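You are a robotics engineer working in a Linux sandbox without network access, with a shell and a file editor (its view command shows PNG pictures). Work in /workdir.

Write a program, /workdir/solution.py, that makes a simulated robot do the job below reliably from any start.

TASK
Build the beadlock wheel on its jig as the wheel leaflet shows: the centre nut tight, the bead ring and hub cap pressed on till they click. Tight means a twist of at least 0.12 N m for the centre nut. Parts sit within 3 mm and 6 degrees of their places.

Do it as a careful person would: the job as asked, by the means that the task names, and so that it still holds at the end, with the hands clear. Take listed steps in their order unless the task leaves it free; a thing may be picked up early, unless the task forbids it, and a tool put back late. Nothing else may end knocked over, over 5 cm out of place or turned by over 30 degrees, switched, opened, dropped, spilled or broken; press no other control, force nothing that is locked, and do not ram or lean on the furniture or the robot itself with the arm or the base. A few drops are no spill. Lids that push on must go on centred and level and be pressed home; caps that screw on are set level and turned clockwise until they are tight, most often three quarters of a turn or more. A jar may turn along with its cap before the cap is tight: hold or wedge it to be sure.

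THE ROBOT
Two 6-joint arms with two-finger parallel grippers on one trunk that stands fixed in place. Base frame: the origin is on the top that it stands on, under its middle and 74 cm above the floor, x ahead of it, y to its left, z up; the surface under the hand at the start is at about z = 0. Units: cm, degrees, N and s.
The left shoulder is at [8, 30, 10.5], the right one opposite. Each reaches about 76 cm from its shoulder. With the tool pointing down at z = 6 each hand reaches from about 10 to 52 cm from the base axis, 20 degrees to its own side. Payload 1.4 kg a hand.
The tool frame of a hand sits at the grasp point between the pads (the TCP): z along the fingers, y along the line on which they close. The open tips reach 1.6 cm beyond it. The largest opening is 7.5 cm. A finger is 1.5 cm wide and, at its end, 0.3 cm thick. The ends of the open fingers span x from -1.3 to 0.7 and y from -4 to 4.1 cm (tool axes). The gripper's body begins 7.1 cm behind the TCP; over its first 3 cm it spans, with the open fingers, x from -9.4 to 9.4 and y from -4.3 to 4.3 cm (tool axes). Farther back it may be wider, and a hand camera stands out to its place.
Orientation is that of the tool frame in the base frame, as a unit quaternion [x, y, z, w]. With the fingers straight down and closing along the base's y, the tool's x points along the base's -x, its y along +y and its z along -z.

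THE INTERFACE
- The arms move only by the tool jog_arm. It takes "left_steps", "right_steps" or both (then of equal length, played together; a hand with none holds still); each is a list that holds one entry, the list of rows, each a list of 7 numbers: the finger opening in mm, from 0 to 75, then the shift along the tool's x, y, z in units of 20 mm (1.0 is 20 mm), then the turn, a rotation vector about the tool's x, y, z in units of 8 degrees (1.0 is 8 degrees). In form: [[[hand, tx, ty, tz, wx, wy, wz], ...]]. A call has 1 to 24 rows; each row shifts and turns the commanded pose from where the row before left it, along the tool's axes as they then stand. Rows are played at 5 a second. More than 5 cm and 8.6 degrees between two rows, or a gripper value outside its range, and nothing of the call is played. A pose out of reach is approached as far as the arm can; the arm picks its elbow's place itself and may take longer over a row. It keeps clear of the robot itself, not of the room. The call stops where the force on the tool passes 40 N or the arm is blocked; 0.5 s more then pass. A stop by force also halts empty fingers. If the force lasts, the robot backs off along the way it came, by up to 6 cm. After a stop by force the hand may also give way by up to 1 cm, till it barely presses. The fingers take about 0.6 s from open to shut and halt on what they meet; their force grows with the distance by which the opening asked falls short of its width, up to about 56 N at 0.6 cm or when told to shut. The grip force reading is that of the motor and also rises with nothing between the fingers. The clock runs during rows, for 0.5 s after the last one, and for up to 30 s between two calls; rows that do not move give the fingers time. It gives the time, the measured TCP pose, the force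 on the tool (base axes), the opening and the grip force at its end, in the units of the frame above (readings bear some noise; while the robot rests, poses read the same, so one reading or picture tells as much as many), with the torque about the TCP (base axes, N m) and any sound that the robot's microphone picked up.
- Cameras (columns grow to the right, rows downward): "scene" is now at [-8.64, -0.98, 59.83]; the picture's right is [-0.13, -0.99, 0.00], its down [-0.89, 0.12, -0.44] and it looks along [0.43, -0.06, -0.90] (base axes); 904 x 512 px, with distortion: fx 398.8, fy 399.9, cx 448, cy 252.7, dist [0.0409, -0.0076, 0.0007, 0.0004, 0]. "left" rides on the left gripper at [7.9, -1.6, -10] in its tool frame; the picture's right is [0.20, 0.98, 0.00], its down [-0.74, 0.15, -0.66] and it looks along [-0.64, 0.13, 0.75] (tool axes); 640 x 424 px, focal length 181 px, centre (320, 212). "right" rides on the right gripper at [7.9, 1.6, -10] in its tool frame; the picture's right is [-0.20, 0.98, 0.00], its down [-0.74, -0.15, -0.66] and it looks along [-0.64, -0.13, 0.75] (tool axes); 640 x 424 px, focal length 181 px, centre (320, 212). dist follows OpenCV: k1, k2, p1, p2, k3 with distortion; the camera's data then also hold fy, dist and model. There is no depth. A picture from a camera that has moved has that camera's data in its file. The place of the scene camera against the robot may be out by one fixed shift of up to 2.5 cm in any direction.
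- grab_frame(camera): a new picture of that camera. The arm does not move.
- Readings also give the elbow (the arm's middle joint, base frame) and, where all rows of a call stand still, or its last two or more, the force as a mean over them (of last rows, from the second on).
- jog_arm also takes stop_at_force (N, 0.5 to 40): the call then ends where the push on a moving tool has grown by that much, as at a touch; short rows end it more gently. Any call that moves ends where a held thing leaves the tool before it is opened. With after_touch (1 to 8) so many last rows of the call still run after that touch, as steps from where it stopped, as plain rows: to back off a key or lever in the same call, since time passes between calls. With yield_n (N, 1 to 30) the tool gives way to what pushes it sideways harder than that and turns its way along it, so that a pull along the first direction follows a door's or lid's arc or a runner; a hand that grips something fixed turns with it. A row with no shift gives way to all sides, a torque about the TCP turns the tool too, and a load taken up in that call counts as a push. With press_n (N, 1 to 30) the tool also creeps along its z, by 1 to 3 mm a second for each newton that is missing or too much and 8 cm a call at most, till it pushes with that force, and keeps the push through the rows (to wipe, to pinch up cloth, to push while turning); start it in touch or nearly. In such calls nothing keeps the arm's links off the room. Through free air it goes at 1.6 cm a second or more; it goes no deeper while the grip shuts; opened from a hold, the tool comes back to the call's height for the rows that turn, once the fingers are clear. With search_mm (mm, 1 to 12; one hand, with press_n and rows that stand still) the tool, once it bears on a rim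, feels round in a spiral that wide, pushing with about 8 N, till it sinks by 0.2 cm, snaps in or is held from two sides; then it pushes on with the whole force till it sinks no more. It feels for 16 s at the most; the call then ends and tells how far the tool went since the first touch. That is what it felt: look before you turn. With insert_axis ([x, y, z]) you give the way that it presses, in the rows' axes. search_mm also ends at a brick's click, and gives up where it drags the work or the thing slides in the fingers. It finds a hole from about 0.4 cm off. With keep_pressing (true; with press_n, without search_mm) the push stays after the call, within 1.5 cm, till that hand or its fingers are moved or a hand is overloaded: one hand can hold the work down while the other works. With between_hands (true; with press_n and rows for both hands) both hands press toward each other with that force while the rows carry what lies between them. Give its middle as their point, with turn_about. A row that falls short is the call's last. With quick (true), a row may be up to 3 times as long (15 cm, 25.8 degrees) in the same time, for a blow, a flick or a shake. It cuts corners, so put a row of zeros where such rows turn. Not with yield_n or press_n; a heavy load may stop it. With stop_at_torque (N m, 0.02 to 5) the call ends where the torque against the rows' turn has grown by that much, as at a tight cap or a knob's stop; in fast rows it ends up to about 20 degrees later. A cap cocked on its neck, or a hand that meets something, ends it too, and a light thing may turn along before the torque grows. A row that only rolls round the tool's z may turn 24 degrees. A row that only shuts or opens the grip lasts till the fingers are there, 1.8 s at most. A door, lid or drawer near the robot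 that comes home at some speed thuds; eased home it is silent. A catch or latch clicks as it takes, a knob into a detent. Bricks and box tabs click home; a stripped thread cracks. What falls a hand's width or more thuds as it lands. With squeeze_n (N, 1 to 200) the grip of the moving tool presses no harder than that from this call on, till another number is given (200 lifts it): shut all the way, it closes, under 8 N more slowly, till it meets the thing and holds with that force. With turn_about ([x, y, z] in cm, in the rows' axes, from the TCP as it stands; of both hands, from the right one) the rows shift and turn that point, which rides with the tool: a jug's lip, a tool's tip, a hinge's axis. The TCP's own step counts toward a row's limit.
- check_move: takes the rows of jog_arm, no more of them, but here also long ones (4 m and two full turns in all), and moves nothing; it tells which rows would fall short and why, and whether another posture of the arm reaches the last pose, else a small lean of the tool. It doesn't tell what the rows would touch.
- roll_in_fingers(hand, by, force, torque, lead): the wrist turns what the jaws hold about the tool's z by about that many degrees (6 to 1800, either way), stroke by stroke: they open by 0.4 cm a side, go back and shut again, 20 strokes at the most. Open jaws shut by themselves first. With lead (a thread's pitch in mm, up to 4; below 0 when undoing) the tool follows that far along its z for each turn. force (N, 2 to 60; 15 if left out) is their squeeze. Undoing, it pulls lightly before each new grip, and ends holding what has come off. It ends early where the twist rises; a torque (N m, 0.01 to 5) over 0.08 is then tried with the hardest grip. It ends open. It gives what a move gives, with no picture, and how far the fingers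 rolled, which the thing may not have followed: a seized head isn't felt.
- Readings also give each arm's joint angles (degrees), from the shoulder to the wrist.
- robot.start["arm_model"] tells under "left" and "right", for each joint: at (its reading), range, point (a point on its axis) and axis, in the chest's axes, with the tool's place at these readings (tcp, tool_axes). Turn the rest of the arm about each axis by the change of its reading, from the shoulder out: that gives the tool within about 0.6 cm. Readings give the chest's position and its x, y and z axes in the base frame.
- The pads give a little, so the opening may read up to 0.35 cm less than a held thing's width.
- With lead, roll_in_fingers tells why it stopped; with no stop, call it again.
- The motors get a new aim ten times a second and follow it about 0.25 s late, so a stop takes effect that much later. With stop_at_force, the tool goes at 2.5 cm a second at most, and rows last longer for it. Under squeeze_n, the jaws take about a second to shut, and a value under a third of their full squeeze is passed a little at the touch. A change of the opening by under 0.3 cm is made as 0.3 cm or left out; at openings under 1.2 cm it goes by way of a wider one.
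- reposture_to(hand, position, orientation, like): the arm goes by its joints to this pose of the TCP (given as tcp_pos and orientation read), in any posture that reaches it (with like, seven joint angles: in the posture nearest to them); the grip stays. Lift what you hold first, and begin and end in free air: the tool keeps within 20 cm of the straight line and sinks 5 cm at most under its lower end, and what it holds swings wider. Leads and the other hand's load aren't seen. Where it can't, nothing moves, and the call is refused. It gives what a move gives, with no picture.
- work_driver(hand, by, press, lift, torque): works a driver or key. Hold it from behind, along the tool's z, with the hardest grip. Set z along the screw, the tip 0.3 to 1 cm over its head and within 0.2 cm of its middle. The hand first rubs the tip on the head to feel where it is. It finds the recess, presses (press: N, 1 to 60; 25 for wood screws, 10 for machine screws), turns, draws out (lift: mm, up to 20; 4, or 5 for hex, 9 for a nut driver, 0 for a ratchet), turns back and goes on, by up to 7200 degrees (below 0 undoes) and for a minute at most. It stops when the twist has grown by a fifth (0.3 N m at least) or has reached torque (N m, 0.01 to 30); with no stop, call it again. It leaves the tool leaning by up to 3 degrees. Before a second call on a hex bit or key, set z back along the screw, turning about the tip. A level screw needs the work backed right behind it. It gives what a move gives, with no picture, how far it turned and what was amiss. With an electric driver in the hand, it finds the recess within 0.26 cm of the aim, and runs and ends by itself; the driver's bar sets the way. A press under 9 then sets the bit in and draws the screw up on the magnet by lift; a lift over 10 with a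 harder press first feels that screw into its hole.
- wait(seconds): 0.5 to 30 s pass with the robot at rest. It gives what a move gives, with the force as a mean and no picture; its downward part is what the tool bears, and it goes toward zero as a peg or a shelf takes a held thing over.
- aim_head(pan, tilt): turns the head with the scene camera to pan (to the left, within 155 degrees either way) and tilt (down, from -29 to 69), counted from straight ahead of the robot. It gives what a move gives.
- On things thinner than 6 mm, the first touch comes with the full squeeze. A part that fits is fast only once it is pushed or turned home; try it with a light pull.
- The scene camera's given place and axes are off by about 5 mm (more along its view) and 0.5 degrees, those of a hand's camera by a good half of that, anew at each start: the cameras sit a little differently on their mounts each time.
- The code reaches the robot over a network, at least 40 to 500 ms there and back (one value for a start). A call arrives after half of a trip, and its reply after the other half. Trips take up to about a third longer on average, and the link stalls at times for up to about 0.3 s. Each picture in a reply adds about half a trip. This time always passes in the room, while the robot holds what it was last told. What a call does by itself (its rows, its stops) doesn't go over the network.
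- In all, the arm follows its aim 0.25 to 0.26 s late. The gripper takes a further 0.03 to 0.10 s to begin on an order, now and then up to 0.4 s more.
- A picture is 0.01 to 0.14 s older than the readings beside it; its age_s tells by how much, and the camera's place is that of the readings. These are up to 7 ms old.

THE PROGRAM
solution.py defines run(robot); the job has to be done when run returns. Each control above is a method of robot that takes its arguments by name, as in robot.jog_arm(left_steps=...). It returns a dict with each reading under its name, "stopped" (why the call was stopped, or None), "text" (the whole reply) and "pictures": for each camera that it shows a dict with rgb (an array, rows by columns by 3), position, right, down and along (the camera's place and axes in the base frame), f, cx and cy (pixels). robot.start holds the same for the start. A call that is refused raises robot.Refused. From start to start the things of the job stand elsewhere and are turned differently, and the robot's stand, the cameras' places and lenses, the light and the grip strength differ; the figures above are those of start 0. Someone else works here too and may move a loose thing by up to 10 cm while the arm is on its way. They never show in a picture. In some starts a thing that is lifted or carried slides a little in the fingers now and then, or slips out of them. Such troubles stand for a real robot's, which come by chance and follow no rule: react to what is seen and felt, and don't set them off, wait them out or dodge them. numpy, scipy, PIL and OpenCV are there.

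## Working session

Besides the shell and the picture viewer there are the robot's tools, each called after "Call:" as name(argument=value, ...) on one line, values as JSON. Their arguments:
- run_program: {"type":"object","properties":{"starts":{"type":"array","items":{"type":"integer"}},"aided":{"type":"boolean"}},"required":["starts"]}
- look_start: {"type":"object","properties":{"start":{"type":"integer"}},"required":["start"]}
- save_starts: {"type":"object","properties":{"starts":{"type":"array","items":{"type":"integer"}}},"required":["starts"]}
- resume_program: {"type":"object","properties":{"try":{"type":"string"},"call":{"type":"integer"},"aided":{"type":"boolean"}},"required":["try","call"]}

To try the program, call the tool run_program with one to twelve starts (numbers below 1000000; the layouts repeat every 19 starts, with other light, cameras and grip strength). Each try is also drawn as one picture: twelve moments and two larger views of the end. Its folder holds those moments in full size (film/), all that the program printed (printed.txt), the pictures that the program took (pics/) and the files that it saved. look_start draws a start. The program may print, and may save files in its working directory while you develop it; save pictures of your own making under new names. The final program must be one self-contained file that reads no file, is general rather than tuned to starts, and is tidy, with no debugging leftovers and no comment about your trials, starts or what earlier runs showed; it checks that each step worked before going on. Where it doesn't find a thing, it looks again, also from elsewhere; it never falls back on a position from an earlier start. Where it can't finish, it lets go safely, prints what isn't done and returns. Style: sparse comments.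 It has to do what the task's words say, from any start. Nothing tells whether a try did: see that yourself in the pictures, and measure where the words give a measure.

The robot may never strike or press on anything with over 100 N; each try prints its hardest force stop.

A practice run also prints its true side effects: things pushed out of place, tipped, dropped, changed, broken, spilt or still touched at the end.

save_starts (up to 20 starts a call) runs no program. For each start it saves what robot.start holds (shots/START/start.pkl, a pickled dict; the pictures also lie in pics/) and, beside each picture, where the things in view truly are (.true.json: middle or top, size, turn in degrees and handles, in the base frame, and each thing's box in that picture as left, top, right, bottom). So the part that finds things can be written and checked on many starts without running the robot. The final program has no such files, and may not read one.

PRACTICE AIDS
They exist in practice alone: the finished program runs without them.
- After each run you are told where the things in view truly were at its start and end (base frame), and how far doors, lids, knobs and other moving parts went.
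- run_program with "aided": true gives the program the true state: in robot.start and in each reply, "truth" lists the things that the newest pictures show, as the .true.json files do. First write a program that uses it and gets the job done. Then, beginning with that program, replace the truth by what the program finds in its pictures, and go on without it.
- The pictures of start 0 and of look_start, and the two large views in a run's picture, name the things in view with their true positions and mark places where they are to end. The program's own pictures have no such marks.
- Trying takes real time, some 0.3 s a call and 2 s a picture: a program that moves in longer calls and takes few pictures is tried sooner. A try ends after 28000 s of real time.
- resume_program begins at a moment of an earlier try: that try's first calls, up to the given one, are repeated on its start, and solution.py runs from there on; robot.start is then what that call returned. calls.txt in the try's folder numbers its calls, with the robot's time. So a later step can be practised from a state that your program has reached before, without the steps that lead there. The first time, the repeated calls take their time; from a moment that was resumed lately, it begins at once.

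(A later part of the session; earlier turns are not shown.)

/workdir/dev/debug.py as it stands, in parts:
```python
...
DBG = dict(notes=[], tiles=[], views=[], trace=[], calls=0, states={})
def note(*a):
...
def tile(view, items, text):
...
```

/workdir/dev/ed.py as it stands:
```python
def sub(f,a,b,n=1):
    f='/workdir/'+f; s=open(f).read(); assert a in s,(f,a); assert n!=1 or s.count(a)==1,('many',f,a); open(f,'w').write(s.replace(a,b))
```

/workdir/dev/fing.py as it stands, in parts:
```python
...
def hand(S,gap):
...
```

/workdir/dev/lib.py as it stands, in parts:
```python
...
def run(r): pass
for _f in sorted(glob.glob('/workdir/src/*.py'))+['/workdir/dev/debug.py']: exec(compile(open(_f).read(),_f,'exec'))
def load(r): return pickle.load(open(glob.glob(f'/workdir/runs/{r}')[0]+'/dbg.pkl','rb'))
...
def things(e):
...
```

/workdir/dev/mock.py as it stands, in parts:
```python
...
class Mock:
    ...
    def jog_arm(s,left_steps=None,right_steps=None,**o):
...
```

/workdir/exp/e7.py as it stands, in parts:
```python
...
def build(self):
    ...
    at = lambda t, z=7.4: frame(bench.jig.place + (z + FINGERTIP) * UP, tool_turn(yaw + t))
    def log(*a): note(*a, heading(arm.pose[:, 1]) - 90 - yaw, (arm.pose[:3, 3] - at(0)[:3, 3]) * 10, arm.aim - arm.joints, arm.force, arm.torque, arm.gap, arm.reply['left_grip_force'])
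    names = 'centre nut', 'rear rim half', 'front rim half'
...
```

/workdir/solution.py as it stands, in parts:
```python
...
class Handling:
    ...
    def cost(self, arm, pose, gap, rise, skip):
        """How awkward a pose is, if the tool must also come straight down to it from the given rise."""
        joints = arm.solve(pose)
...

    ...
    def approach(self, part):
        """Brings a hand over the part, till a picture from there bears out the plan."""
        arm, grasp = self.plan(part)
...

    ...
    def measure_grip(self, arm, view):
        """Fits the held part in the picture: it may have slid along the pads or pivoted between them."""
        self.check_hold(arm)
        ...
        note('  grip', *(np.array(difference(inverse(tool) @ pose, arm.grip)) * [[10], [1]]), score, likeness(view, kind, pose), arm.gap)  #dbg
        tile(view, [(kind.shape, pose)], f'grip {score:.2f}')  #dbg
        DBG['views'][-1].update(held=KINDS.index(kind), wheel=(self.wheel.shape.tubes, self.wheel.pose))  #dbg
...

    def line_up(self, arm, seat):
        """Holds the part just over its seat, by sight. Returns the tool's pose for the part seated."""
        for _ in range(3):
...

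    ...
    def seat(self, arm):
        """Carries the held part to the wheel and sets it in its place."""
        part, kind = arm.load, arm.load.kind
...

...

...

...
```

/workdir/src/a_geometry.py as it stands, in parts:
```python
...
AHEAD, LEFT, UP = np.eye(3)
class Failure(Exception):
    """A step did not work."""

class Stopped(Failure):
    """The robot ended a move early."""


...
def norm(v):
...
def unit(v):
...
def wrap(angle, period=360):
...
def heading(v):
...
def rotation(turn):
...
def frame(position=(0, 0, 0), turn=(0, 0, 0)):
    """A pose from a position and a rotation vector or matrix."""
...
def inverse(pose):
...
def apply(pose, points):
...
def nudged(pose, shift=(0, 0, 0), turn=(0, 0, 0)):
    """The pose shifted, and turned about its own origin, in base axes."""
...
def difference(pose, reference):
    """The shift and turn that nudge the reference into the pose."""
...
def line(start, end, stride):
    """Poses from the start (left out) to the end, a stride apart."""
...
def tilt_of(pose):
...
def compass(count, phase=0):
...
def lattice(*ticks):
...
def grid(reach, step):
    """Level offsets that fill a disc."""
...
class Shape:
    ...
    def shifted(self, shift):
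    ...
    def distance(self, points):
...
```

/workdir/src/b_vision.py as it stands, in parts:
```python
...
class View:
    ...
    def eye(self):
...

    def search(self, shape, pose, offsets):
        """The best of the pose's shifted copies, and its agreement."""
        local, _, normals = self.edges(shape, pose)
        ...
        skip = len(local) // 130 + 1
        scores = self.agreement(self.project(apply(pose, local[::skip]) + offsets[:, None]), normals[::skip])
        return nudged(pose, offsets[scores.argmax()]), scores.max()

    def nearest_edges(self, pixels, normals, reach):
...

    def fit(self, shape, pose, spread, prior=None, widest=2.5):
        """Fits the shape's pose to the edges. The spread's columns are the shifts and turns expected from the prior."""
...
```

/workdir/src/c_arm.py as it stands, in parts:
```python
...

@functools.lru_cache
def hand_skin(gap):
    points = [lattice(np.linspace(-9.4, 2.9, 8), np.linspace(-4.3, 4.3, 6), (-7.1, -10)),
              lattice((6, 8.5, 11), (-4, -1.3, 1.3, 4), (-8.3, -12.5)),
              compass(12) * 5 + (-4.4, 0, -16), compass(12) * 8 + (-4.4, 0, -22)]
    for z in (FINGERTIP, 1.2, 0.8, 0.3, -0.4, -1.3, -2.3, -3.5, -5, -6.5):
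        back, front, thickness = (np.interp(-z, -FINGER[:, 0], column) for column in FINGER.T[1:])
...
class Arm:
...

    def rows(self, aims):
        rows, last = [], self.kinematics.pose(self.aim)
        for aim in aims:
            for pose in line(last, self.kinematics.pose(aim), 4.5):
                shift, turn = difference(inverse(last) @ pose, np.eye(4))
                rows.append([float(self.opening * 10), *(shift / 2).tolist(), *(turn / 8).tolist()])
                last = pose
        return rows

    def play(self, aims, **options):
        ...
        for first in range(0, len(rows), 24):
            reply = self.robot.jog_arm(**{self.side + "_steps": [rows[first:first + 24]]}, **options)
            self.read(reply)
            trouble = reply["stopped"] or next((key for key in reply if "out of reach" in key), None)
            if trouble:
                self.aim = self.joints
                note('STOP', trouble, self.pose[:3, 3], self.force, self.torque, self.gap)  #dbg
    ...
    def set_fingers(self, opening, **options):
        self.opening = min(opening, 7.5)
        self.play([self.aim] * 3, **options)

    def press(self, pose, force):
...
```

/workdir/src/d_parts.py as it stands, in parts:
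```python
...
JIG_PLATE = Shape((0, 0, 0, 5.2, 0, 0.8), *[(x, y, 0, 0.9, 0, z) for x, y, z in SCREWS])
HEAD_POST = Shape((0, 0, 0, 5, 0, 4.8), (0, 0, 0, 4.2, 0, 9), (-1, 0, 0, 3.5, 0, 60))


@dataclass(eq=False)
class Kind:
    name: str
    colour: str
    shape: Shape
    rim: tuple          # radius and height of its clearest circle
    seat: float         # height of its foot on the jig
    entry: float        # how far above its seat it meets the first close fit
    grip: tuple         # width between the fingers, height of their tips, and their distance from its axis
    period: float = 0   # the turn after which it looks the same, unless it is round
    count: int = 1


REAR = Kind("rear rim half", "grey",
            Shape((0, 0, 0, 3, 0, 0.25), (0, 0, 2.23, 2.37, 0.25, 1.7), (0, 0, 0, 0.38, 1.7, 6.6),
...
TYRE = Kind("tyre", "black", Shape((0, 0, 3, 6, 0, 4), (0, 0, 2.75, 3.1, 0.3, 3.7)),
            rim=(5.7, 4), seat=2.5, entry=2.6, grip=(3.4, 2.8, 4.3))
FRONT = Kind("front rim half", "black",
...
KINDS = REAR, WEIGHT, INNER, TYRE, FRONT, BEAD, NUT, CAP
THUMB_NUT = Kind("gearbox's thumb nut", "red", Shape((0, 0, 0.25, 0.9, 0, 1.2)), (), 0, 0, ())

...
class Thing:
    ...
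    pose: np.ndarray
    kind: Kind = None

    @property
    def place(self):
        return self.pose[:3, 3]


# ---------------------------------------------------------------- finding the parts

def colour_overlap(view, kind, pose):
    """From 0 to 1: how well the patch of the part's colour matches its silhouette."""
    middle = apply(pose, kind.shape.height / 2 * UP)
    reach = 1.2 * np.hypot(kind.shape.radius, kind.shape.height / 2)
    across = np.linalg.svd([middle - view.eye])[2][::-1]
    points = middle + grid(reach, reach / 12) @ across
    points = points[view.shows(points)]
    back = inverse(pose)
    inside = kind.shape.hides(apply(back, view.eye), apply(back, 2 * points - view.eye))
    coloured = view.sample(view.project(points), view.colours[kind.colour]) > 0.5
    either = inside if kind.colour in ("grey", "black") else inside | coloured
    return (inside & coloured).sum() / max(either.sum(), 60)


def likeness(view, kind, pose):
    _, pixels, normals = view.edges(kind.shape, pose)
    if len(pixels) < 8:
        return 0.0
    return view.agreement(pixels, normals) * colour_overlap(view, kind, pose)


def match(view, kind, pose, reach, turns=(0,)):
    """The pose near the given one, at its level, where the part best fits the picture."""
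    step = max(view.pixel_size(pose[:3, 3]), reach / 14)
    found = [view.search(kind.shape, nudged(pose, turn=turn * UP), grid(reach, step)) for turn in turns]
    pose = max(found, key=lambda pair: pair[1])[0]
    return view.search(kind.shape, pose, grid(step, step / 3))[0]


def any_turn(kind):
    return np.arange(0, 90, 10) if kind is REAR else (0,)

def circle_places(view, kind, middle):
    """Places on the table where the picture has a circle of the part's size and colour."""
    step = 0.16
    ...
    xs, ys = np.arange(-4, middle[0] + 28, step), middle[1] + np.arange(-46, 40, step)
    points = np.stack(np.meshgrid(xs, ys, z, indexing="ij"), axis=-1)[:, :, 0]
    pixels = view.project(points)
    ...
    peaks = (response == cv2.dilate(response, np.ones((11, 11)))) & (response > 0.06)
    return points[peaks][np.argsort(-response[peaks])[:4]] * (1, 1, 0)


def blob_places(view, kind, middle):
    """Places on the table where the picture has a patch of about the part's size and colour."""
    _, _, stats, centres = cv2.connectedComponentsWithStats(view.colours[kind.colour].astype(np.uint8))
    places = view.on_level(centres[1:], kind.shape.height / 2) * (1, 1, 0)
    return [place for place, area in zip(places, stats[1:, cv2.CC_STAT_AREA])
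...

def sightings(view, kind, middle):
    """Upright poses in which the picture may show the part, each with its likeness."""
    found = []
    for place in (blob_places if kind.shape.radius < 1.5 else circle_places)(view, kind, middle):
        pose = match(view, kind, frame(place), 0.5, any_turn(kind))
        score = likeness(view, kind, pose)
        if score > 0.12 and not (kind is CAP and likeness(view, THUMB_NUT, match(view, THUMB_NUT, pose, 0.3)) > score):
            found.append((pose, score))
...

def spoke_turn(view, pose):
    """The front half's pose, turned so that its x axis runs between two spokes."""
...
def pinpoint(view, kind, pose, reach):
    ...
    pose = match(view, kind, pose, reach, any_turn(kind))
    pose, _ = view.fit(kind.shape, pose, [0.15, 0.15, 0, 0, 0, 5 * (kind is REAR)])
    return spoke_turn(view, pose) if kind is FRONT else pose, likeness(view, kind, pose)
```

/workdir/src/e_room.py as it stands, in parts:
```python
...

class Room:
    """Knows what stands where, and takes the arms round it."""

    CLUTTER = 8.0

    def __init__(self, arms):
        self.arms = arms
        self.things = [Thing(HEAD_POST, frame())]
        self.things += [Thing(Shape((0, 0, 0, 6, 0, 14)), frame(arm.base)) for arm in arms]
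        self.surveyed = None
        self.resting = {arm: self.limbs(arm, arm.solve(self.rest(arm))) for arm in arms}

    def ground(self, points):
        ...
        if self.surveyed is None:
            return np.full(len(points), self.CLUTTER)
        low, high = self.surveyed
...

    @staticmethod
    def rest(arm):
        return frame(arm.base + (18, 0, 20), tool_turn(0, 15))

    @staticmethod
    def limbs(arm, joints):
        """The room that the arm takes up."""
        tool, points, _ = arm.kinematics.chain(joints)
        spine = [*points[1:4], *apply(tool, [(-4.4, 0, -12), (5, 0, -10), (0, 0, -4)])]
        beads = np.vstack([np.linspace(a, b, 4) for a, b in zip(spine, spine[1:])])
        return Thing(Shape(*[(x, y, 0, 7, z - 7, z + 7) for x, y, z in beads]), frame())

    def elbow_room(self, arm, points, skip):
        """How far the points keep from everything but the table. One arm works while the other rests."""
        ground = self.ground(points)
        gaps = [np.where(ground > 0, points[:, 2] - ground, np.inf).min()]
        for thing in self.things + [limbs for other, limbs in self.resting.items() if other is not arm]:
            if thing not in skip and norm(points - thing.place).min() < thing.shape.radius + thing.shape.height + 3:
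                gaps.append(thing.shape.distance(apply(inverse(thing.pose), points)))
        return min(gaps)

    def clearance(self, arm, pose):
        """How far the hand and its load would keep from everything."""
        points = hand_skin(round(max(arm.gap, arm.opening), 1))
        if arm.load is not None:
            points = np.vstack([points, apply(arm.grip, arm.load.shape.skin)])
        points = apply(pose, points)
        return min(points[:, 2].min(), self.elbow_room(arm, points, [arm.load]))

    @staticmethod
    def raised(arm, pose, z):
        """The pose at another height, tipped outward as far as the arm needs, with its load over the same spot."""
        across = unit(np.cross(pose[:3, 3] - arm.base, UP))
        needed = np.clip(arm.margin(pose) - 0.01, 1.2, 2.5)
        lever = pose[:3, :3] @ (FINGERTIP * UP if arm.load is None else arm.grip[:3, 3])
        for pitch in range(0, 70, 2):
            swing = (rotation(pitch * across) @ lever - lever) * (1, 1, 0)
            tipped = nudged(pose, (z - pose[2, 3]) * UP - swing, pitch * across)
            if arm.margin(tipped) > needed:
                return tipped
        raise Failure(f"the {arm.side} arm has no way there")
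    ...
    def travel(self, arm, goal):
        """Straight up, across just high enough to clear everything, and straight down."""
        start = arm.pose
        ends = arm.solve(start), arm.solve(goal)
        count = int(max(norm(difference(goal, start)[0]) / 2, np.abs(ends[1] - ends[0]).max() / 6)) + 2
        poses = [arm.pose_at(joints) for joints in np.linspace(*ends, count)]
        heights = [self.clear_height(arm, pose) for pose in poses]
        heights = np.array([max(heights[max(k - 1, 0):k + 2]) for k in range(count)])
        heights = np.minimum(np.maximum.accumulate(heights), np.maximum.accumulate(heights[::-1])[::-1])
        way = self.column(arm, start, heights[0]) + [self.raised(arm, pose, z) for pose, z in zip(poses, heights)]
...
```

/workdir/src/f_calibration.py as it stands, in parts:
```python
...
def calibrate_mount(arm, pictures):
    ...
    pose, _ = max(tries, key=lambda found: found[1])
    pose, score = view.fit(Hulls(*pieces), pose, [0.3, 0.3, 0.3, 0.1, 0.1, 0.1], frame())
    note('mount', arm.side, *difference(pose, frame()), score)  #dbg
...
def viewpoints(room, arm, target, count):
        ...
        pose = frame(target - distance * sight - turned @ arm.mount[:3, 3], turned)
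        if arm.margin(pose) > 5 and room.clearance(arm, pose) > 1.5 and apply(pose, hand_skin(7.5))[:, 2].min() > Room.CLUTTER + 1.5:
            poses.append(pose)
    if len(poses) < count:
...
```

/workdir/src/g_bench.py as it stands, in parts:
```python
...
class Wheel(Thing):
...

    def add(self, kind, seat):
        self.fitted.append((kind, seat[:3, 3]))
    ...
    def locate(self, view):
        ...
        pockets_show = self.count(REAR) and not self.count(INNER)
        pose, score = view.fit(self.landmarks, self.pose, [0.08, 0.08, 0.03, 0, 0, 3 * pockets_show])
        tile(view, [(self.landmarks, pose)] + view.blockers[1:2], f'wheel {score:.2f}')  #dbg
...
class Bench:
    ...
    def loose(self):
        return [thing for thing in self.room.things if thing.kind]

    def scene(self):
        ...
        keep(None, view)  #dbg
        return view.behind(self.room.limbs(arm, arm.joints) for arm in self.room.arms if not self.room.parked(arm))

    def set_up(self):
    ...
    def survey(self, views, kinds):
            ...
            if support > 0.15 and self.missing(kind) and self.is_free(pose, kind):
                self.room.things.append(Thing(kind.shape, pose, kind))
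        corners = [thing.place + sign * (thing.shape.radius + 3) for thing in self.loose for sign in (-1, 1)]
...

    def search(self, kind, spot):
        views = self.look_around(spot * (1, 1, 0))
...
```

```bash
cd /workdir && cp -r src /tmp/src_ctx4
cat > /tmp/e.py <<'E'
import sys; sys.path.insert(0,'/workdir/dev')
from ed import sub
f='src/b_vision.py'
s=open('/workdir/'+f).read()
s=s[:s.index("    def fit(self")]
s+='''    def misfit(self, shape, pose, reach):
        """The normal equations of the shift and turn that bring the shape's edges onto the picture's."""
        local, pixels, normals = self.edges(shape, pose, 1.5)
        if len(local) < 8:
            return np.zeros((6, 6)), np.zeros(6)
        misses, weights = self.nearest_edges(pixels, normals, reach)
        weights = weights / (1 + (misses / (0.4 * reach)) ** 2) / 0.6 ** 2
        moved = [self.project(apply(nudged(pose, step[:3], step[3:]), local)) for step in np.eye(6) * 0.01]
        slopes = ((np.array(moved) - pixels) * normals).sum(-1) / 0.01
        return slopes * weights @ slopes.T, slopes @ (weights * misses)


def fit(views, shape, pose, spread, prior=None, widest=2.5):
    """The pose fitted to the edges, and its support. The spread's columns are the likely shifts and turns."""
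    prior = pose if prior is None else prior
    spread = np.diag(spread) if np.ndim(spread) == 1 else spread
    amounts = np.linalg.lstsq(spread, np.concatenate(difference(pose, prior)), rcond=1e-6)[0]
    for reach in (reach for reach in (12, 9, 7, 5, 3.5, 2.5, 2.0, 1.5, 1.5, 1.25, 1.25) if reach <= widest):
        stiffness, pull = map(sum, zip(*(view.misfit(shape, pose, reach) for view in views)))
        amounts += np.linalg.solve(spread.T @ stiffness @ spread + np.eye(len(amounts)), spread.T @ pull - amounts)
        pose = nudged(prior, *(spread @ amounts).reshape(2, 3))
    return pose, np.mean([view.support(shape, pose) for view in views])
'''
open('/workdir/'+f,'w').write('\n'+s)
sub(f,'''    def search(self, shape, pose, offsets):
        """The best of the pose's shifted copies, and its agreement."""''','''    def support(self, shape, pose):
        _, pixels, normals = self.edges(shape, pose, 1.5)
        return self.agreement(pixels, normals) if len(pixels) >= 8 else 0.0

    def search(self, shape, pose, offsets, toll=0.0):
        """The best of the pose's shifted copies, and its agreement less a toll on the shift."""''')
sub(f,'''normals[::skip])
''','''normals[::skip])
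        scores = scores - toll * norm(offsets)
''')
f='src/c_arm.py'
sub(f,'''@functools.lru_cache
def hand_skin(gap):
    points = [lattice(np.linspace(-9.4, 2.9, 8), np.linspace(-4.3, 4.3, 6), (-7.1, -10)),
              lattice((6, 8.5, 11), (-4, -1.3, 1.3, 4), (-8.3, -12.5)),
              compass(12) * 5 + (-4.4, 0, -16), compass(12) * 8 + (-4.4, 0, -22)]
''','''@functools.lru_cache
def hand_skin(gap):
    points = [HAND_BODY]
''')
sub(f,'''2.9)])
''','''2.9)])
HAND_BODY = np.vstack([lattice(np.linspace(-9.4, 2.9, 8), np.linspace(-4.3, 4.3, 6), (-7.1, -10)),
                       lattice((6, 8.5, 11), (-4, -1.3, 1.3, 4), (-8.3, -12.5)),
                       compass(12) * 5 + (-4.4, 0, -16), compass(12) * 8 + (-4.4, 0, -22)])
''')
sub(f,'''        self.opening = min(opening, 7.5)
        self.play([self.aim] * 3, **options)
''','''        """Also takes the lead off the joints, which would creep meanwhile."""
        self.opening = min(opening, 7.5)
        self.play([self.joints] * 3, **options)
''')
sub(f,'''    def rows(self, aims):
        rows, last = [], self.kinematics.pose(self.aim)
        for aim in aims:
            for pose in line(last, self.kinematics.pose(aim), 4.5):
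                shift, turn = difference(inverse(last) @ pose, np.eye(4))
                rows.append([float(self.opening * 10), *(shift / 2).tolist(), *(turn / 8).tolist()])
                last = pose
        return rows
''','''    def row(self, start, end):
        shift, turn = difference(inverse(start) @ end, np.eye(4))
        return [float(self.opening * 10), *(shift / 2).tolist(), *(turn / 8).tolist()]

    def rows(self, aims):
        poses = [self.kinematics.pose(self.aim)]
        for aim in aims:
            poses += line(poses[-1], self.kinematics.pose(aim), 4.5)
        return list(map(self.row, poses, poses[1:]))

    def may_go(self, poses):
        """Whether the robot, which keeps clear of itself, would let the tool end up at the last of these poses."""
        poses = [self.kinematics.pose(joints) for joints in (self.aim, *map(self.solve, poses))]
        answer = self.robot.check_move(**{self.side + "_steps": [list(map(self.row, poses, poses[1:]))]})
        note('  check', answer["text"][:200])  #dbg
        return "no clear posture" not in answer["text"]
''')
sub(f,'''            reply = self.robot.jog_arm(**{self.side + "_steps": [rows[first:first + 24]]}, **options)
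''','''            try:
                reply = self.robot.jog_arm(**{self.side + "_steps": [rows[first:first + 24]]}, **options)
            except self.robot.Refused as refusal:
                raise Failure(f"a move was refused: {refusal}") from refusal
''')
f='src/d_parts.py'
sub(f,'''HEAD_POST = Shape((0, 0, 0, 5, 0, 4.8), (0, 0, 0, 4.2, 0, 9), (-1, 0, 0, 3.5, 0, 60))
''','')
sub(f,'''    _, pixels, normals = view.edges(kind.shape, pose)
    if len(pixels) < 8:
        return 0.0
    return view.agreement(pixels, normals) * colour_overlap(view, kind, pose)
''','''    return view.support(kind.shape, pose) * (1 - by_colour + by_colour * colour_overlap(view, kind, pose))
''')
sub(f,'def likeness(view, kind, pose):','def likeness(view, kind, pose, by_colour=1.0):')
sub(f,'''    pose, _ = view.fit(kind.shape, pose, [0.15, 0.15, 0, 0, 0, 5 * (kind is REAR)])
    return spoke_turn(view, pose) if kind is FRONT else pose, likeness(view, kind, pose)''','''    pose, _ = fit([view], kind.shape, pose, [0.15, 0.15, 0, 0, 0, 5 * (kind is REAR)])
    return spoke_turn(view, pose) if kind is FRONT else pose, likeness(view, kind, pose, 0.65)''')
sub('src/f_calibration.py','view.fit(Hulls','fit([view], Hulls')
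sub('src/g_bench.py','view.fit(self.landmarks','fit([view], self.landmarks')
f='src/e_room.py'
sub(f,'''class Room:
    """Knows what stands where, and takes the arms round it."""

    CLUTTER = 8.0

    def __init__(self, arms):
        self.arms = arms
        self.things = [Thing(HEAD_POST, frame())]
        self.things += [Thing(Shape((0, 0, 0, 6, 0, 14)), frame(arm.base)) for arm in arms]
        self.surveyed = None
        self.resting = {arm: self.limbs(arm, arm.solve(self.rest(arm))) for arm in arms}
''','''HEAD_POST = Shape((0, 0, 0, 5, 0, 4.8), (0, 0, 0, 4.2, 0, 9), (-1, 0, 0, 3.5, 0, 60))
SHOULDER = Shape((0, 0, 0, 5.5, 0, 14))
CLUTTER = 8.0   # how high things may stand where nobody has looked
BERTH = 5.5     # a hand that comes closer to the robot itself may be held back


class Room:
    """Knows what stands where, and takes the arms round it. One arm works while the other rests."""

    def __init__(self, arms):
        self.arms, self.things, self.surveyed = arms, [], None
        trunk = np.vstack([HEAD_POST.tubes] + [SHOULDER.shifted(arm.base).tubes for arm in arms])
        self.body = {arm: Shape(*trunk, *self.limbs(other, other.solve(self.rest(other)), 4.5).tubes)
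                     for arm, other in zip(arms, arms[::-1])}
''')
sub(f,'self.CLUTTER','CLUTTER',2)
s=open('/workdir/'+f).read()
a=s.index("    @staticmethod\n    def limbs"); b=s.index("    @staticmethod\n    def raised")
s=s[:a]+'''    @staticmethod
    def limbs(arm, joints, radius):
        """The room that the arm takes up."""
        tool, points, _ = arm.kinematics.chain(joints)
        spine = [*points[1:4], *apply(tool, [(-4.4, 0, -12), (5, 0, -10), (0, 0, -4)])]
        beads = np.vstack([np.linspace(a, b, 5) for a, b in zip(spine, spine[1:])])
        return Shape(*[(x, y, 0, radius, z - radius, z + radius) for x, y, z in beads])

    @staticmethod
    def skin(arm):
        """Points all over the hand and its load, in the tool's frame."""
        points = hand_skin(round(max(arm.gap, arm.opening), 1))
        return points if arm.load is None else np.vstack([points, apply(arm.grip, arm.load.shape.skin)])

    def elbow_room(self, points, skip):
        """How far the points keep from the things on the table."""
        ground = self.ground(points)
        gaps = [np.where(ground > 0, points[:, 2] - ground, np.inf).min()]
        for thing in self.things:
            if thing not in skip and norm(points - thing.place).min() < thing.shape.radius + thing.shape.height + 8:
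                gaps.append(thing.shape.distance(apply(inverse(thing.pose), points)))
        return min(gaps)

    def clearance(self, arm, pose):
        """How far the hand and its load would keep from the table and the things on it."""
        points = apply(pose, self.skin(arm))
        return min(points[:, 2].min(), self.elbow_room(points, [arm.load]))

    def leeway(self, arm, pose):
        """How far the hand, its load and the forearm would keep from the rest of the robot."""
        forearm = np.linspace(arm.base + 25 * UP, apply(pose, (-4.4, 0, -20)), 16)
        return min(self.body[arm].distance(apply(pose, self.skin(arm))), HEAD_POST.distance(forearm) - 4)

    def sidestep(self, arm, pose):
        """The pose moved out to give the rest of the robot a wide berth."""
        for _ in range(3):
            if (lack := BERTH - self.leeway(arm, pose)) < 0.2:
                break
            pose = max((nudged(pose, lack * way) for way in compass(16)),
                       key=lambda moved: self.leeway(arm, moved) - max(3 - arm.margin(moved), 0))
        return pose

    def allows(self, arm, pose):
        aside = self.sidestep(arm, pose)
        return aside is pose or arm.may_go([aside, nudged(pose, 0.4 * unit(difference(pose, aside)[0]))])

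'''+s[b:]
open('/workdir/'+f,'w').write(s)
sub(f,'''        start = arm.pose
        ends = arm.solve(start), arm.solve(goal)
        count = int(max(norm(difference(goal, start)[0]) / 2, np.abs(ends[1] - ends[0]).max() / 6)) + 2
        poses = [arm.pose_at(joints) for joints in np.linspace(*ends, count)]
        heights = [self.clear_height(arm, pose) for pose in poses]
        heights = np.array([max(heights[max(k - 1, 0):k + 2]) for k in range(count)])
''','''        def sweep(a, b):
            ends = arm.solve(a), arm.solve(b)
            count = np.ceil(max(norm(difference(b, a)[0]) / 2, np.abs(ends[1] - ends[0]).max() / 6))
            return [arm.pose_at(joints) for joints in np.linspace(*ends, int(count) + 1)[1:]]

        start = arm.pose
        out, back = self.sidestep(arm, start), self.sidestep(arm, goal)
        poses = [start, *sweep(start, out), *(self.sidestep(arm, pose) for pose in sweep(out, back)), *sweep(back, goal)]
        heights = [self.clear_height(arm, pose) for pose in poses]
        heights = np.array([max(heights[max(k - 1, 0):k + 2]) for k in range(len(poses))])
''')
f='src/f_calibration.py'
sub(f,'''        if arm.margin(pose) > 5 and room.clearance(arm, pose) > 1.5 and apply(pose, hand_skin(7.5))[:, 2].min() > Room.CLUTTER + 1.5:
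''','''        clear = min(room.clearance(arm, pose), apply(pose, hand_skin(7.5))[:, 2].min() - CLUTTER) > 1.5
        if clear and arm.margin(pose) > 5 and room.leeway(arm, pose) > BERTH:
''')
sub('src/g_bench.py','''        return view.behind(self.room.limbs(arm, arm.joints) for arm in self.room.arms if not self.room.parked(arm))
''','''        return view
''')
E
python3 /tmp/e.py; grep -ho "heard[^}]*" runs/02[456]*/notes.txt | sort | uniq -c | sort -rn | head; grep -h "left the tool\|TROUBLE" runs/02[456]*/notes.txt | cut -c1-220
```

```text
     13 heard': 'snap'
[200] TROUBLE the tyre would not go into its place
[278] TROUBLE the front rim half would not go into its place
[352] TROUBLE the bead ring would not go into its place
[194] EXTRA jog_arm {'stopped in row 6 (left hand)': 'the held thing left the tool; the commanded pose is now the measured one'}
[194] STOP stopped in row 6 (left hand): the held thing left the tool; the commanded pose is now the measured one [32.13 10.71  8.27] [-0.3  1.3 -0.3] [ 0.01  0.02 -0.03] 0.00
[194] TROUBLE stopped in row 6 (left hand): the held thing left the tool; the commanded pose is now the measured one
<run_path>.Stopped: stopped in row 6 (left hand): the held thing left the tool; the commanded pose is now the measured one
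[223] TROUBLE the tyre would not go into its place
[273] TROUBLE the tyre would not go into its place
[307] TROUBLE the front rim half is not where it was
[366] TROUBLE the front rim half would not go into its place
[414] TROUBLE the front rim half would not go into its place
[466] TROUBLE the front rim half would not go into its place
[517] TROUBLE the front rim half would not go into its place
[115] EXTRA jog_arm {'stopped in row 7 (right hand)': 'the held thing left the tool; the commanded pose is now the measured one'}
[115] STOP stopped in row 7 (right hand): the held thing left the tool; the commanded pose is now the measured one [37.57  0.22  9.18] [-2.2  0.  -0.8] [-0.01  0.01 -0.02] 0.43
<run_path>.Stopped: stopped in row 7 (right hand): the held thing left the tool; the commanded pose is now the measured one
[187] TROUBLE the tyre would not go into its place
[270] TROUBLE the front rim half would not go into its place
[65] TROUBLE the brass weight is not where it was
[121] TROUBLE the brass weight would not go into its place
[133] TROUBLE the brass weight is not where it was
[226] TROUBLE the right arm's way is blocked
[226] TROUBLE the right arm's way is blocked
[226] TROUBLE the right arm's way is blocked
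[226] TROUBLE the right arm's way is blocked
[226] TROUBLE the right arm's way is blocked
[112] EXTRA jog_arm {'stopped in row 14 (right hand)': 'the held thing left the tool; the commanded pose is now the measured one'}
[112] STOP stopped in row 14 (right hand): the held thing left the tool; the commanded pose is now the measured one [38.61 -1.36  9.82] [ 1.3 -0.2  0. ] [-0.02 -0.01  0.04] 0.00
[112] TROUBLE stopped in row 14 (right hand): the held thing left the tool; the commanded pose is now the measured one
```

```bash
cd /workdir && cat > src/h_handling.py <<'E'


# ---------------------------------------------------------------- picking and placing

PAD = np.array([0, 0, FINGERTIP - 0.45])
GRIP_ROOM = 1.3
PITCHES = 0, 8, -8, 16, -16, 24, -24, 32, -32, 39, -39, 45, -45
DETOUR_COST = 12


class Handling:
    """Brings one part to the wheel, or first to a spot and pose from which that can be done."""

    def __init__(self, bench, part):
        self.bench, self.room, self.wheel = bench, bench.room, bench.wheel
        self.part, self.kind = part, part.kind
        self.opening = round(min(self.kind.width + GRIP_ROOM, 7.5), 1)
        self.look_rise = 1.5 + min(self.kind.shape.height - self.kind.tips, 2)

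    def grasps(self, arm, pitch):
        part, (along, aside) = self.part, self.kind.offset
        tips = max(apply(frame(turn=-pitch * LEFT), lattice((-0.55, 0.6), [0], [FINGERTIP]) - PAD)[:, 2])
        yaws = heading(part.place - arm.base) + np.arange(-105, 106, 15)
        if tilt_of(part.pose) < 55:
            lean = rotation(tilt_of(part.pose) * unit(np.cross(UP, part.pose[:3, 2])))
            pad = apply(part.pose, (self.kind.tips + tips) * UP)
            return [frame(pad, lean @ tool_turn(yaw, pitch)) @ frame((along, side, 0) - PAD)
                    for yaw in yaws for side in {aside, -aside}]
        if tilt_of(part.pose) < 135:
            yaws = heading(part.pose[:, 2]) + np.array([0, 180])
        pad = np.append(part.middle[:2], max(part.middle[2], part.skin[:, 2].min() + 0.15 + tips))
        turns = [tool_turn(yaw, pitch) for yaw in yaws if self.kind.small]
        return [frame(pad - 0.45 * turn[:, 2] * (1, 1, 0), turn) @ frame(-PAD) for turn in turns]

    def cost(self, arm, pose, rise, skip=()):
        """How awkward a pose is, if the tool must also come straight down to it from the given rise."""
        joints = arm.solve(pose)
        margin = arm.kinematics.margin(joints)
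        if margin < 3 or (margin := min(margin, arm.margin(nudged(pose, rise * UP)))) < 3:
            return np.inf
        leeway, points = self.room.leeway(arm, pose), apply(pose, hand_skin(self.opening))
        if min(leeway, apply(pose, HAND_BODY)[:, 2].min()) < 0.6 or points[:, 2].min() < 0:
            return np.inf
        room = min(self.room.elbow_room(points, [self.part, *skip]), leeway)
        posture = ((joints[5] / 110) ** 2 + (joints[0] / 100) ** 2 + 0.2 * max(-20 - joints[1], 0)
                   + (max(60 - joints[2], 0) / 20) ** 2 + 0.06 * max(8 - margin, 0) ** 2)
        return posture + 4 * max(1.6 - room, 0) ** 2 + 0.25 * max(BERTH - leeway, 0) ** 2

    def best_seat(self, arm, grip):
        """The cost of the seat that suits this grip best, and that seat."""
        seats = self.wheel.seats(self.kind)
        if self.kind is WEIGHT:
            # The stud has to pass between the fingers.
            facing = heading(inverse(grip)[:, 1]) - 90
            seats = [nudged(seat, turn=(heading(seat[:, 3]) + turn - facing) * UP) for seat in seats for turn in (0, 180)]
        costs = [self.cost(arm, self.wheel.pose @ seat @ inverse(grip), self.kind.entry + 1.5, [self.wheel])
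                 for seat in seats]
        return min(costs), seats[np.argmin(costs)]

    def best_rest(self, arm, grip):
        """The cost of setting the part down on a free spot, upright or else on its side, and the tool's pose there."""
        spot, best = self.bench.free_spot(self.part, arm), (np.inf, None)
        for pitch, turn in itertools.product(PITCHES, range(-90, 91, 30)):
            pose = frame(turn=tool_turn(heading(spot - arm.base) + turn, pitch))
            held = Thing(self.kind.shape, self.kind.righted(pose @ grip))
            tilt = tilt_of(held.pose)
            if (lean := min(tilt, abs(tilt - 90))) < 21:
                low = min(held.skin[:, 2].min(), apply(pose, hand_skin(self.opening))[:, 2].min() - 0.1)
                pose = nudged(pose, spot - np.append(held.middle[:2], low))
                cost = self.cost(arm, pose, 2) + (lean / 6) ** 2 + 20 * (tilt > 45)
                best = min(best, (cost, pose), key=lambda option: option[0])
        return best

    def plan(self):
        """The arm and grasp that serve best, and whether they can take the part straight to its seat."""
        part, least, best = self.part, np.inf, None
        for pitch, arm in itertools.product(PITCHES, self.bench.workers):
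            floor = (pitch / 16) ** 2
            if floor > least:
                break
            poses = self.grasps(arm, pitch)
            costs = [floor + self.cost(arm, pose, self.look_rise) + 0.5 * (norm(difference(pose, arm.pose)[1]) > 5)
                     + sum(1.5 * (norm(difference(pose, tried)[1]) < 25) for tried in part.tried) for pose in poses]
            for k in np.argsort(costs)[:6]:
                if costs[k] < least:
                    grip = inverse(poses[k]) @ part.pose
                    direct = self.best_seat(arm, grip)[0] if tilt_of(part.pose) < 4 else np.inf
                    detour = DETOUR_COST + self.best_rest(arm, grip)[0] if direct > DETOUR_COST else np.inf
                    if costs[k] + min(direct, detour) < least and self.room.allows(arm, poses[k]):
                        least, best = costs[k] + min(direct, detour), (arm, poses[k], direct < detour)
        if best is None:
            raise Failure(f"no hand can take hold of the {self.kind.name}")
        note('plan', part.kind.name, best[0].side, best[2], least, 'pitch', 180 - tilt_of(best[1]), best[0].solve(best[1]).round())  #dbg
        return best

    def approach(self):
        """Brings a hand over the part, till a picture from there bears out the plan."""
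        part = self.part
        arm, grasp, _ = self.plan()
        for _ in range(4):
            self.room.make_way(arm)
            arm.opening, expected = 7.5, part.place
            self.room.travel(arm, nudged(grasp, self.look_rise * UP))
            view = arm.look()
            self.bench.review(view, but=part)
            if not self.bench.track(view, part):
                break
            looker, (arm, grasp, direct) = arm, self.plan()
            if arm is looker and norm(part.place - expected) < 1.5:
                return arm, grasp, direct
        raise part.lose("is not where it was")

    def pick(self, arm, grasp):
        self.part.tried.append(grasp)
        arm.opening = self.opening
        above = nudged(grasp, self.look_rise * UP)
        if norm(difference(above, arm.pose)[1]) > 5:
            self.room.travel(arm, above)
        else:
            arm.move(above, 0.5)
        self.room.slide(arm, grasp)
        arm.settle(grasp, 0.1, 0.2)
        if arm.pose[2, 3] > grasp[2, 3] + 0.5:
            raise self.part.lose("is in the fingers' way")
        arm.set_fingers(0, squeeze_n=25)
        note('gripped', arm.gap, arm.reply[arm.side + '_grip_force'], difference(arm.pose, grasp)[0] * 10)  #dbg
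        if abs(arm.gap - self.kind.width) > 0.45:
            raise self.part.lose("is not between the fingers")
        arm.load, arm.grip = self.part, inverse(arm.pose) @ self.part.pose
        arm.grip[1, 3] = np.sign(arm.grip[1, 3]) * self.kind.offset[1]
        self.measure_grip(arm, arm.look(), lifted=False)

    def check_hold(self, arm):
        if arm.gap < self.kind.width - 0.6:
            raise Failure(f"the {self.kind.name} slipped out of the fingers")

    def measure_grip(self, arm, view, lifted=True):
        """Fits the held part in the picture: it may have slid along the pads or pivoted between them."""
        self.check_hold(arm)
        view, kind, tool = view.behind([self.wheel]), self.kind, arm.pose
        expected = tool @ arm.grip
        axes = np.array([unit(np.cross(tool[:3, 1], UP)), tool[:3, 1], UP])
        lever = expected[:3, 3] - apply(tool, PAD)
        spread = [np.r_[size * axis, 0, 0, 0] for size, axis in zip((0.12, 0.03, 0.1 if lifted else 0.02), axes)]
        spread += [size * np.r_[np.radians(np.cross(axis, lever)), axis]
                   for size, axis in zip((0.5, 2 if lifted else 1, 2 * (kind in (REAR, TYRE))), axes)]
        slides = lattice(np.arange(-0.7, 0.75, 0.07), [0], np.arange(-1.12, 0.45, 0.07) if lifted else [0]) @ axes
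        pose, score = refit(view, kind, expected, slides, np.transpose(spread))
        note('  grip', *(np.array(difference(inverse(tool) @ pose, arm.grip)) * [[10], [1]]).round(1), score, arm.gap)  #dbg
        tile(view, [(kind.shape, pose)], f'grip {score:.2f}')  #dbg
        DBG['views'][-1].update(held=KINDS.index(kind), lifted=lifted, got=pose, score=score, wheel=(self.wheel.shape.tubes, self.wheel.pose))  #dbg
        if score > 0.13:
            arm.grip = inverse(tool) @ pose
            # One picture does not tell which way a small part went.
            if lifted and kind.small and norm(difference(pose, expected)[0]) > 0.28 and len(self.part.tried) < 3:
                raise Failure(f"the {kind.name} slid in the fingers")
        return Thing(kind.shape, tool @ arm.grip)

    def line_up(self, arm, seat, offset):
        """Holds the part just over its seat, by sight. Returns the tool's pose for the part seated."""
        for _ in range(3):
            view = arm.look()
            held = self.measure_grip(arm, view)
            goal = self.wheel.locate(view.behind([held])) @ seat @ inverse(arm.grip) @ frame(offset * AHEAD)
            shift, turn = difference(goal, arm.pose)
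            arm.settle(nudged(goal, (self.kind.entry + 0.5) * UP), sway=0.2)
            if norm(shift[:2]) < 0.3 and norm(turn) < 3:
                break
        return goal

    def work_in(self, arm, goal):
        """Lowers the part on the arm's own give, and circles where it catches. Tells whether it went in."""
        radius, near = 0, max(0.2, min(0.45, self.kind.entry / 2))
        for _ in range(16):
            height = arm.pose[2, 3] - goal[2, 3]
            push = nudged(goal, max(height - (0.6 if radius else 1.2), -0.4) * UP)
            circle = [nudged(push, radius * spoke) for spoke in compass(12)] + [push] if radius else []
            arm.follow(line(nudged(goal, height * UP), push, 0.25) + circle + [push], free=False)
            left = arm.pose[2, 3] - goal[2, 3]
            note('  work', radius, height, '->', (difference(arm.pose, goal)[0] * 10).round(1), arm.force, arm.gap)  #dbg
            self.check_hold(arm)
            if left < near and push[2, 3] < goal[2, 3] - 0.2:
                return True
            radius = radius + 0.17 if left > push[2, 3] - goal[2, 3] + 0.3 else 0
            if radius > 0.55:
                break
        return left < self.kind.entry - 0.8

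    def seat(self, arm):
        """Carries the held part to the wheel and sets it in its place."""
        _, seat = self.best_seat(arm, arm.grip)

        def hover():
            return nudged(self.wheel.pose @ seat @ inverse(arm.grip), (self.kind.entry + 0.6) * UP)

        self.room.travel(arm, self.room.raised(arm, hover(), self.room.clear_height(arm, hover(), 0.6)))
        if arm.pose[2, 3] > hover()[2, 3] + 1:
            self.measure_grip(arm, arm.look())
        self.room.slide(arm, hover())
        for offset in (0, 0.22, -0.22):
            if self.work_in(arm, self.line_up(arm, seat, offset)):
                self.part.pose = self.wheel.pose @ seat
                return self.let_go(arm)
            arm.move(nudged(arm.pose, (hover()[2, 3] - arm.pose[2, 3]) * UP), free=False)
        raise Failure(f"the {self.kind.name} would not go into its place")

    def let_go(self, arm):
        arm.set_fingers(arm.gap + (0.6 if self.kind is WEIGHT else 0.9))
        arm.load = None
        self.room.rise(arm)
        arm.set_fingers(7.5)

    def put_down(self, arm):
        _, goal = self.best_rest(arm, arm.grip)
        if goal is None:
            raise Failure(f"there is no room to put the {self.kind.name} down")
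        self.room.travel(arm, nudged(goal, 1.2 * UP))
        arm.move(nudged(goal, -0.25 * UP), 0.3, free=False)
        self.part.pose = laid_flat(self.kind, goal @ arm.grip)
        note('put down', self.part.place, tilt_of(goal @ arm.grip), 180 - tilt_of(goal), difference(arm.pose, goal)[0] * 10, arm.force)  #dbg
        self.let_go(arm)

    def check_seated(self, arm):
        view, part = arm.look().behind([self.wheel]), self.part
        rises = lattice([0], [0], np.arange(0, self.kind.entry + 0.3, 0.07))
        pose, score = refit(view, self.kind, part.pose, rises, [0.1, 0.1, 0.05, 1, 1, 3 * (self.kind is REAR)])
        note('seated', self.kind.name, *(np.array(difference(pose, part.pose)) * [[10], [1]]).round(1), score, likeness(view, self.kind, pose))  #dbg
        tile(view, [(self.kind.shape, pose)], 'seated')  #dbg
        if likeness(view, self.kind, pose, 0.65) < 0.1 or self.wheel.seat_at(self.kind, pose) is None:
            raise part.lose("does not seem to be in its place")

    def carry(self):
        arm, grasp, direct = self.approach()
        self.pick(arm, grasp)
        if direct:
            self.seat(arm)
            self.check_seated(arm)
        else:
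            self.put_down(arm)
E
cat > /tmp/e.py <<'E'
import sys,re; sys.path.insert(0,'/workdir/dev')
from ed import sub
f='src/d_parts.py'
s=open('/workdir/'+f).read()
s=re.sub(r"grip=\(([\d.]+), ([\d.]+), 0\)",r"width=\1, tips=\2",s).replace("grip=(3.4, 2.8, 4.3)","width=3.4, tips=2.8, offset=(0.35, 4.3)")
open('/workdir/'+f,'w').write(s)
sub(f,s[s.index("    rim: tuple"):s.index("REAR = Kind")],'''    rim: tuple = ()         # radius and height of its clearest circle
    seat: float = 0         # height of its foot on the jig
    entry: float = 0        # how far above its seat it meets the first close fit
    width: float = 0        # between the fingers
    tips: float = 0         # height of the fingertips over its foot
    offset: tuple = (0, 0)  # of the fingers from its axis, along the tool's x and y
    period: float = 0       # the turn after which it looks the same, unless it is round
    count: int = 1

    @property
    def small(self):
        return self.shape.radius < 1.5

    def righted(self, pose):
        """The same pose, counted right way up if both ends of the part are alike."""
        if pose[2, 2] < 0 and self in (WEIGHT, INNER, TYRE):
            return pose @ frame(self.shape.height * UP, 180 * AHEAD)
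        return pose


''')
sub(f,', (), 0, 0, ())',')')
sub(f,'''    kind: Kind = None

    @property
    def place(self):
        return self.pose[:3, 3]
''','''
    @property
    def place(self):
        return self.pose[:3, 3]

    @property
    def middle(self):
        return apply(self.pose, self.shape.height / 2 * UP)

    @property
    def skin(self):
        return apply(self.pose, self.shape.skin)

    def distance(self, points):
        return self.shape.distance(apply(inverse(self.pose), points))


class Part(Thing):
    def __init__(self, kind, pose):
        super().__init__(kind.shape, pose)
        self.kind, self.lost, self.tried = kind, False, []

    def lose(self, why):
        self.lost = True
        return Failure(f"the {self.kind.name} {why}")


def turned_about_middle(kind, pose, turn):
    middle = frame(kind.shape.height / 2 * UP)
    return nudged(pose @ middle, turn=turn) @ inverse(middle)


def laid_flat(kind, pose):
    """The nearest pose in which the part rests on the table."""
    pose = turned_about_middle(kind, pose, wrap(tilt_of(pose), 90) * unit(np.cross(pose[:3, 2], UP)))
    return kind.righted(nudged(pose, -min(Part(kind, pose).skin[:, 2].min(), pose[2, 3]) * UP))
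''')
sub(f,'''    found = [view.search(kind.shape, nudged(pose, turn=turn * UP), grid(reach, step)) for turn in turns]''','''    found = [view.search(kind.shape, pose @ frame(turn=turn * UP), grid(reach, step)) for turn in turns]''')
sub(f,'''def any_turn(kind):''','''def refit(view, kind, expected, offsets, spread):
    """The part's pose and its support, if it is as expected or has moved by one of the offsets."""
    moved, _ = view.search(kind.shape, expected, offsets, 0.06)
    fits = [fit([view], kind.shape, start, spread) for start in (expected, moved)]
    if not kind.small:
        fits.append(fit([view], kind.shape, moved, 3 * np.array(spread), widest=9))
    return fits[np.argmax([score - handicap for (_, score), handicap in zip(fits, (0, 0.03, 0.05))])]


def any_turn(kind):''')
sub(f,'''def circle_places(view, kind, middle):
    """Places on the table where the picture has a circle of the part's size and colour."""''','''def circle_places(view, kind, middle, level):
    """Places where the picture has a circle of the part's size and colour."""''')
sub(f,'np.meshgrid(xs, ys, z, indexing','np.meshgrid(xs, ys, level + z, indexing')
sub(f,'[:4]] * (1, 1, 0)','[:4]] - z * UP')
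sub(f,'''def blob_places(view, kind, middle):
    """Places on the table where''','''def blob_places(view, kind, middle, level):
    """Places where''')
sub(f,'view.on_level(centres[1:], kind.shape.height / 2) * (1, 1, 0)','view.on_level(centres[1:], level + kind.shape.height / 2) * (1, 1, 0) + level * UP')
sub(f,'''def sightings(view, kind, middle):''','''def likely_places(view, kind, middle, level=0):
    return (blob_places if kind.small else circle_places)(view, kind, middle, level)


def is_thumb_nut(view, pose):
    """The gearbox's thumb nuts look much like the hub cap."""
    nut = match(view, THUMB_NUT, frame(Part(CAP, pose).middle * (1, 1, 0)), 0.3)
    return likeness(view, THUMB_NUT, nut) > likeness(view, CAP, pose)


def sightings(view, kind, middle):''')
sub(f,'''(blob_places if kind.shape.radius < 1.5 else circle_places)(view, kind, middle):''','''likely_places(view, kind, middle):''')
sub(f,'likeness(view, THUMB_NUT, match(view, THUMB_NUT, pose, 0.3)) > score):','is_thumb_nut(view, pose)):')
sub(f,'''def spoke_turn(view, pose):''','''def locate(views, kind, guesses):
    """The poses near these guesses, at any tilt, in which the pictures show the part, each with its likeness."""
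    def mean_likeness(pose):
        return np.mean(sorted(likeness(view, kind, pose) for view in views)[-3:])

    if kind.small:
        tips = [*compass(12)[:12 if kind is CAP else 6] * 90] + [180 * AHEAD] * (kind is CAP)
    else:
        tips = compass(6) * 25
    guesses = sorted(guesses, key=lambda pose: -sum(colour_overlap(view, kind, pose) for view in views))
    starts, found = [], []
    for guess in guesses:
        if len(starts) < 4 and all(norm(difference(guess, start)[0]) > 1.4 for start in starts):
            starts.append(guess)
    for start, tip in itertools.product(starts, [0 * UP, *tips]):
        pose = turned_about_middle(kind, start, tip)
        pose, _ = fit(views, kind.shape, pose, [0.6, 0.6, 0.6, 12, 12, 12], widest=5 if kind.small else 12)
        flat, _ = fit(views, kind.shape, laid_flat(kind, pose), [0.2, 0.2, 0, 0, 0, 8], widest=2)
        found += [(kind.righted(pose), 0.85 * mean_likeness(pose)), (flat, mean_likeness(flat))]
    return found


def spoke_turn(view, pose):''')
sub('src/e_room.py','thing.shape.distance(apply(inverse(thing.pose), points))','thing.distance(points)')
f='src/g_bench.py'
sub(f,'''    def add(self, kind, seat):''','''    def seat_at(self, kind, pose):
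        """The free seat that a part in this pose fills, or None."""
        if tilt_of(pose) < (12 if kind.small else 5):
            for seat in self.seats(kind):
                if norm(Part(kind, self.pose @ seat).middle - Part(kind, pose).middle) < 0.33:
                    return seat
        return None

    def add(self, kind, seat):''')
sub(f,'if thing.kind]','if isinstance(thing, Part)]')
sub(f,'Thing(kind.shape, pose, kind)','Part(kind, pose)')
s=open('/workdir/'+f).read()
s=s[:s.index("    def search(self, kind, spot):")]+'''    def could_rest(self, part):
        """Whether the part would rest on the table or on something, without cutting into it."""
        if any(norm(part.middle - other.middle) < 1.1 for other in self.loose):
            return False
        waist = apply(part.pose, part.shape.skin * (1, 1, 0) + part.shape.height / 2 * UP * part.kind.small)
        gap = min(thing.distance(np.vstack([part.skin, waist])) for thing in self.loose + [self.wheel, self.jig])
        return gap > -0.45 and min(gap, part.skin[:, 2].min()) < 0.9

    def search(self, kind, last):
        """Looks for a part near its last known pose, then all round the jig."""
        jig, reach = self.jig.place, Part(kind, last).skin[:, 2].max()
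        haze = Thing(Shape((0, 0, 0, 12, 0, reach)), frame(last[:3, 3] * (1, 1, 0)))
        for spot in [haze.place, *jig + compass(4, -90) * (14, 20, 0), haze.place]:
            self.room.things.append(haze)
            try:
                views = self.look_around(spot)
            finally:
                self.room.things.remove(haze)
            for view in views[:2]:
                self.review(view)
            views = [view.behind(self.loose + [self.wheel]) for view in views]
            guesses = [frame(place) for view in views for level in np.arange(0, 9.5, 0.8)
                       for place in likely_places(view, kind, jig, level)]
            guesses += [self.wheel.pose @ seat for seat in self.wheel.seats(kind)[:kind.count]]
            found = locate(views, kind, [pose for pose in guesses if self.could_rest(Part(kind, pose))])
            for pose, score in sorted(found, key=lambda entry: -entry[1]):
                mistaken = kind is CAP and np.mean([is_thumb_nut(view, pose) for view in views]) > 0.4
                note('  located', kind.name, Part(kind, pose).middle, tilt_of(pose), score, mistaken, self.could_rest(Part(kind, pose)))  #dbg
                if score > 0.17 and not mistaken and self.could_rest(Part(kind, pose)):
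                    for view in views: tile(view, [(kind.shape, pose)], 'located')  #dbg
                    return pose
                if score < 0.17: break  #dbg
        raise Missing(f"the {kind.name} was not found")

    def find(self, kind):
        """A loose part of this kind, searched for if it has been lost or not seen yet."""
        parts = sorted((part for part in self.loose if part.kind is kind), key=lambda part: not part.lost)
        part = parts[0] if parts else Part(kind, self.jig.pose)
        if part.lost or not parts:
            self.room.things = [thing for thing in self.room.things if thing is not part]
            try:
                part.lost = True
                part.pose, part.lost = self.search(kind, part.pose), False
            finally:
                self.room.things.insert(0, part)
        return part

    def book(self, part):
        """Counts the part as fitted if it is in its place, and tells whether it is."""
        seat = self.wheel.seat_at(part.kind, part.pose)
        if seat is not None:
            self.room.things.remove(part)
            self.wheel.add(part.kind, seat)
        return seat is not None

    def free_spot(self, part, arm):
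        """A place near the jig with room for the part and the hand."""
        spots = self.jig.place + grid(20, 2)
        spots = spots[spots[:, 0] < self.jig.place[0] + 12]
        gaps = [norm((spots - thing.place)[:, :2]) - thing.shape.radius - part.shape.radius
                for thing in self.room.things + [Thing(HEAD_POST, frame())] if thing is not part]
        return spots[np.argmin(((norm(spots - arm.base) - 28) / 4) ** 2 + np.maximum(9 - np.min(gaps, axis=0), 0) ** 2)]
'''
open('/workdir/'+f,'w').write(s)
sub('src/a_geometry.py','''class Stopped(Failure):''','''class Missing(Failure):
    """A part is nowhere to be seen."""


class Stopped(Failure):''')
E
python3 /tmp/e.py
```

```text
(no output)
```

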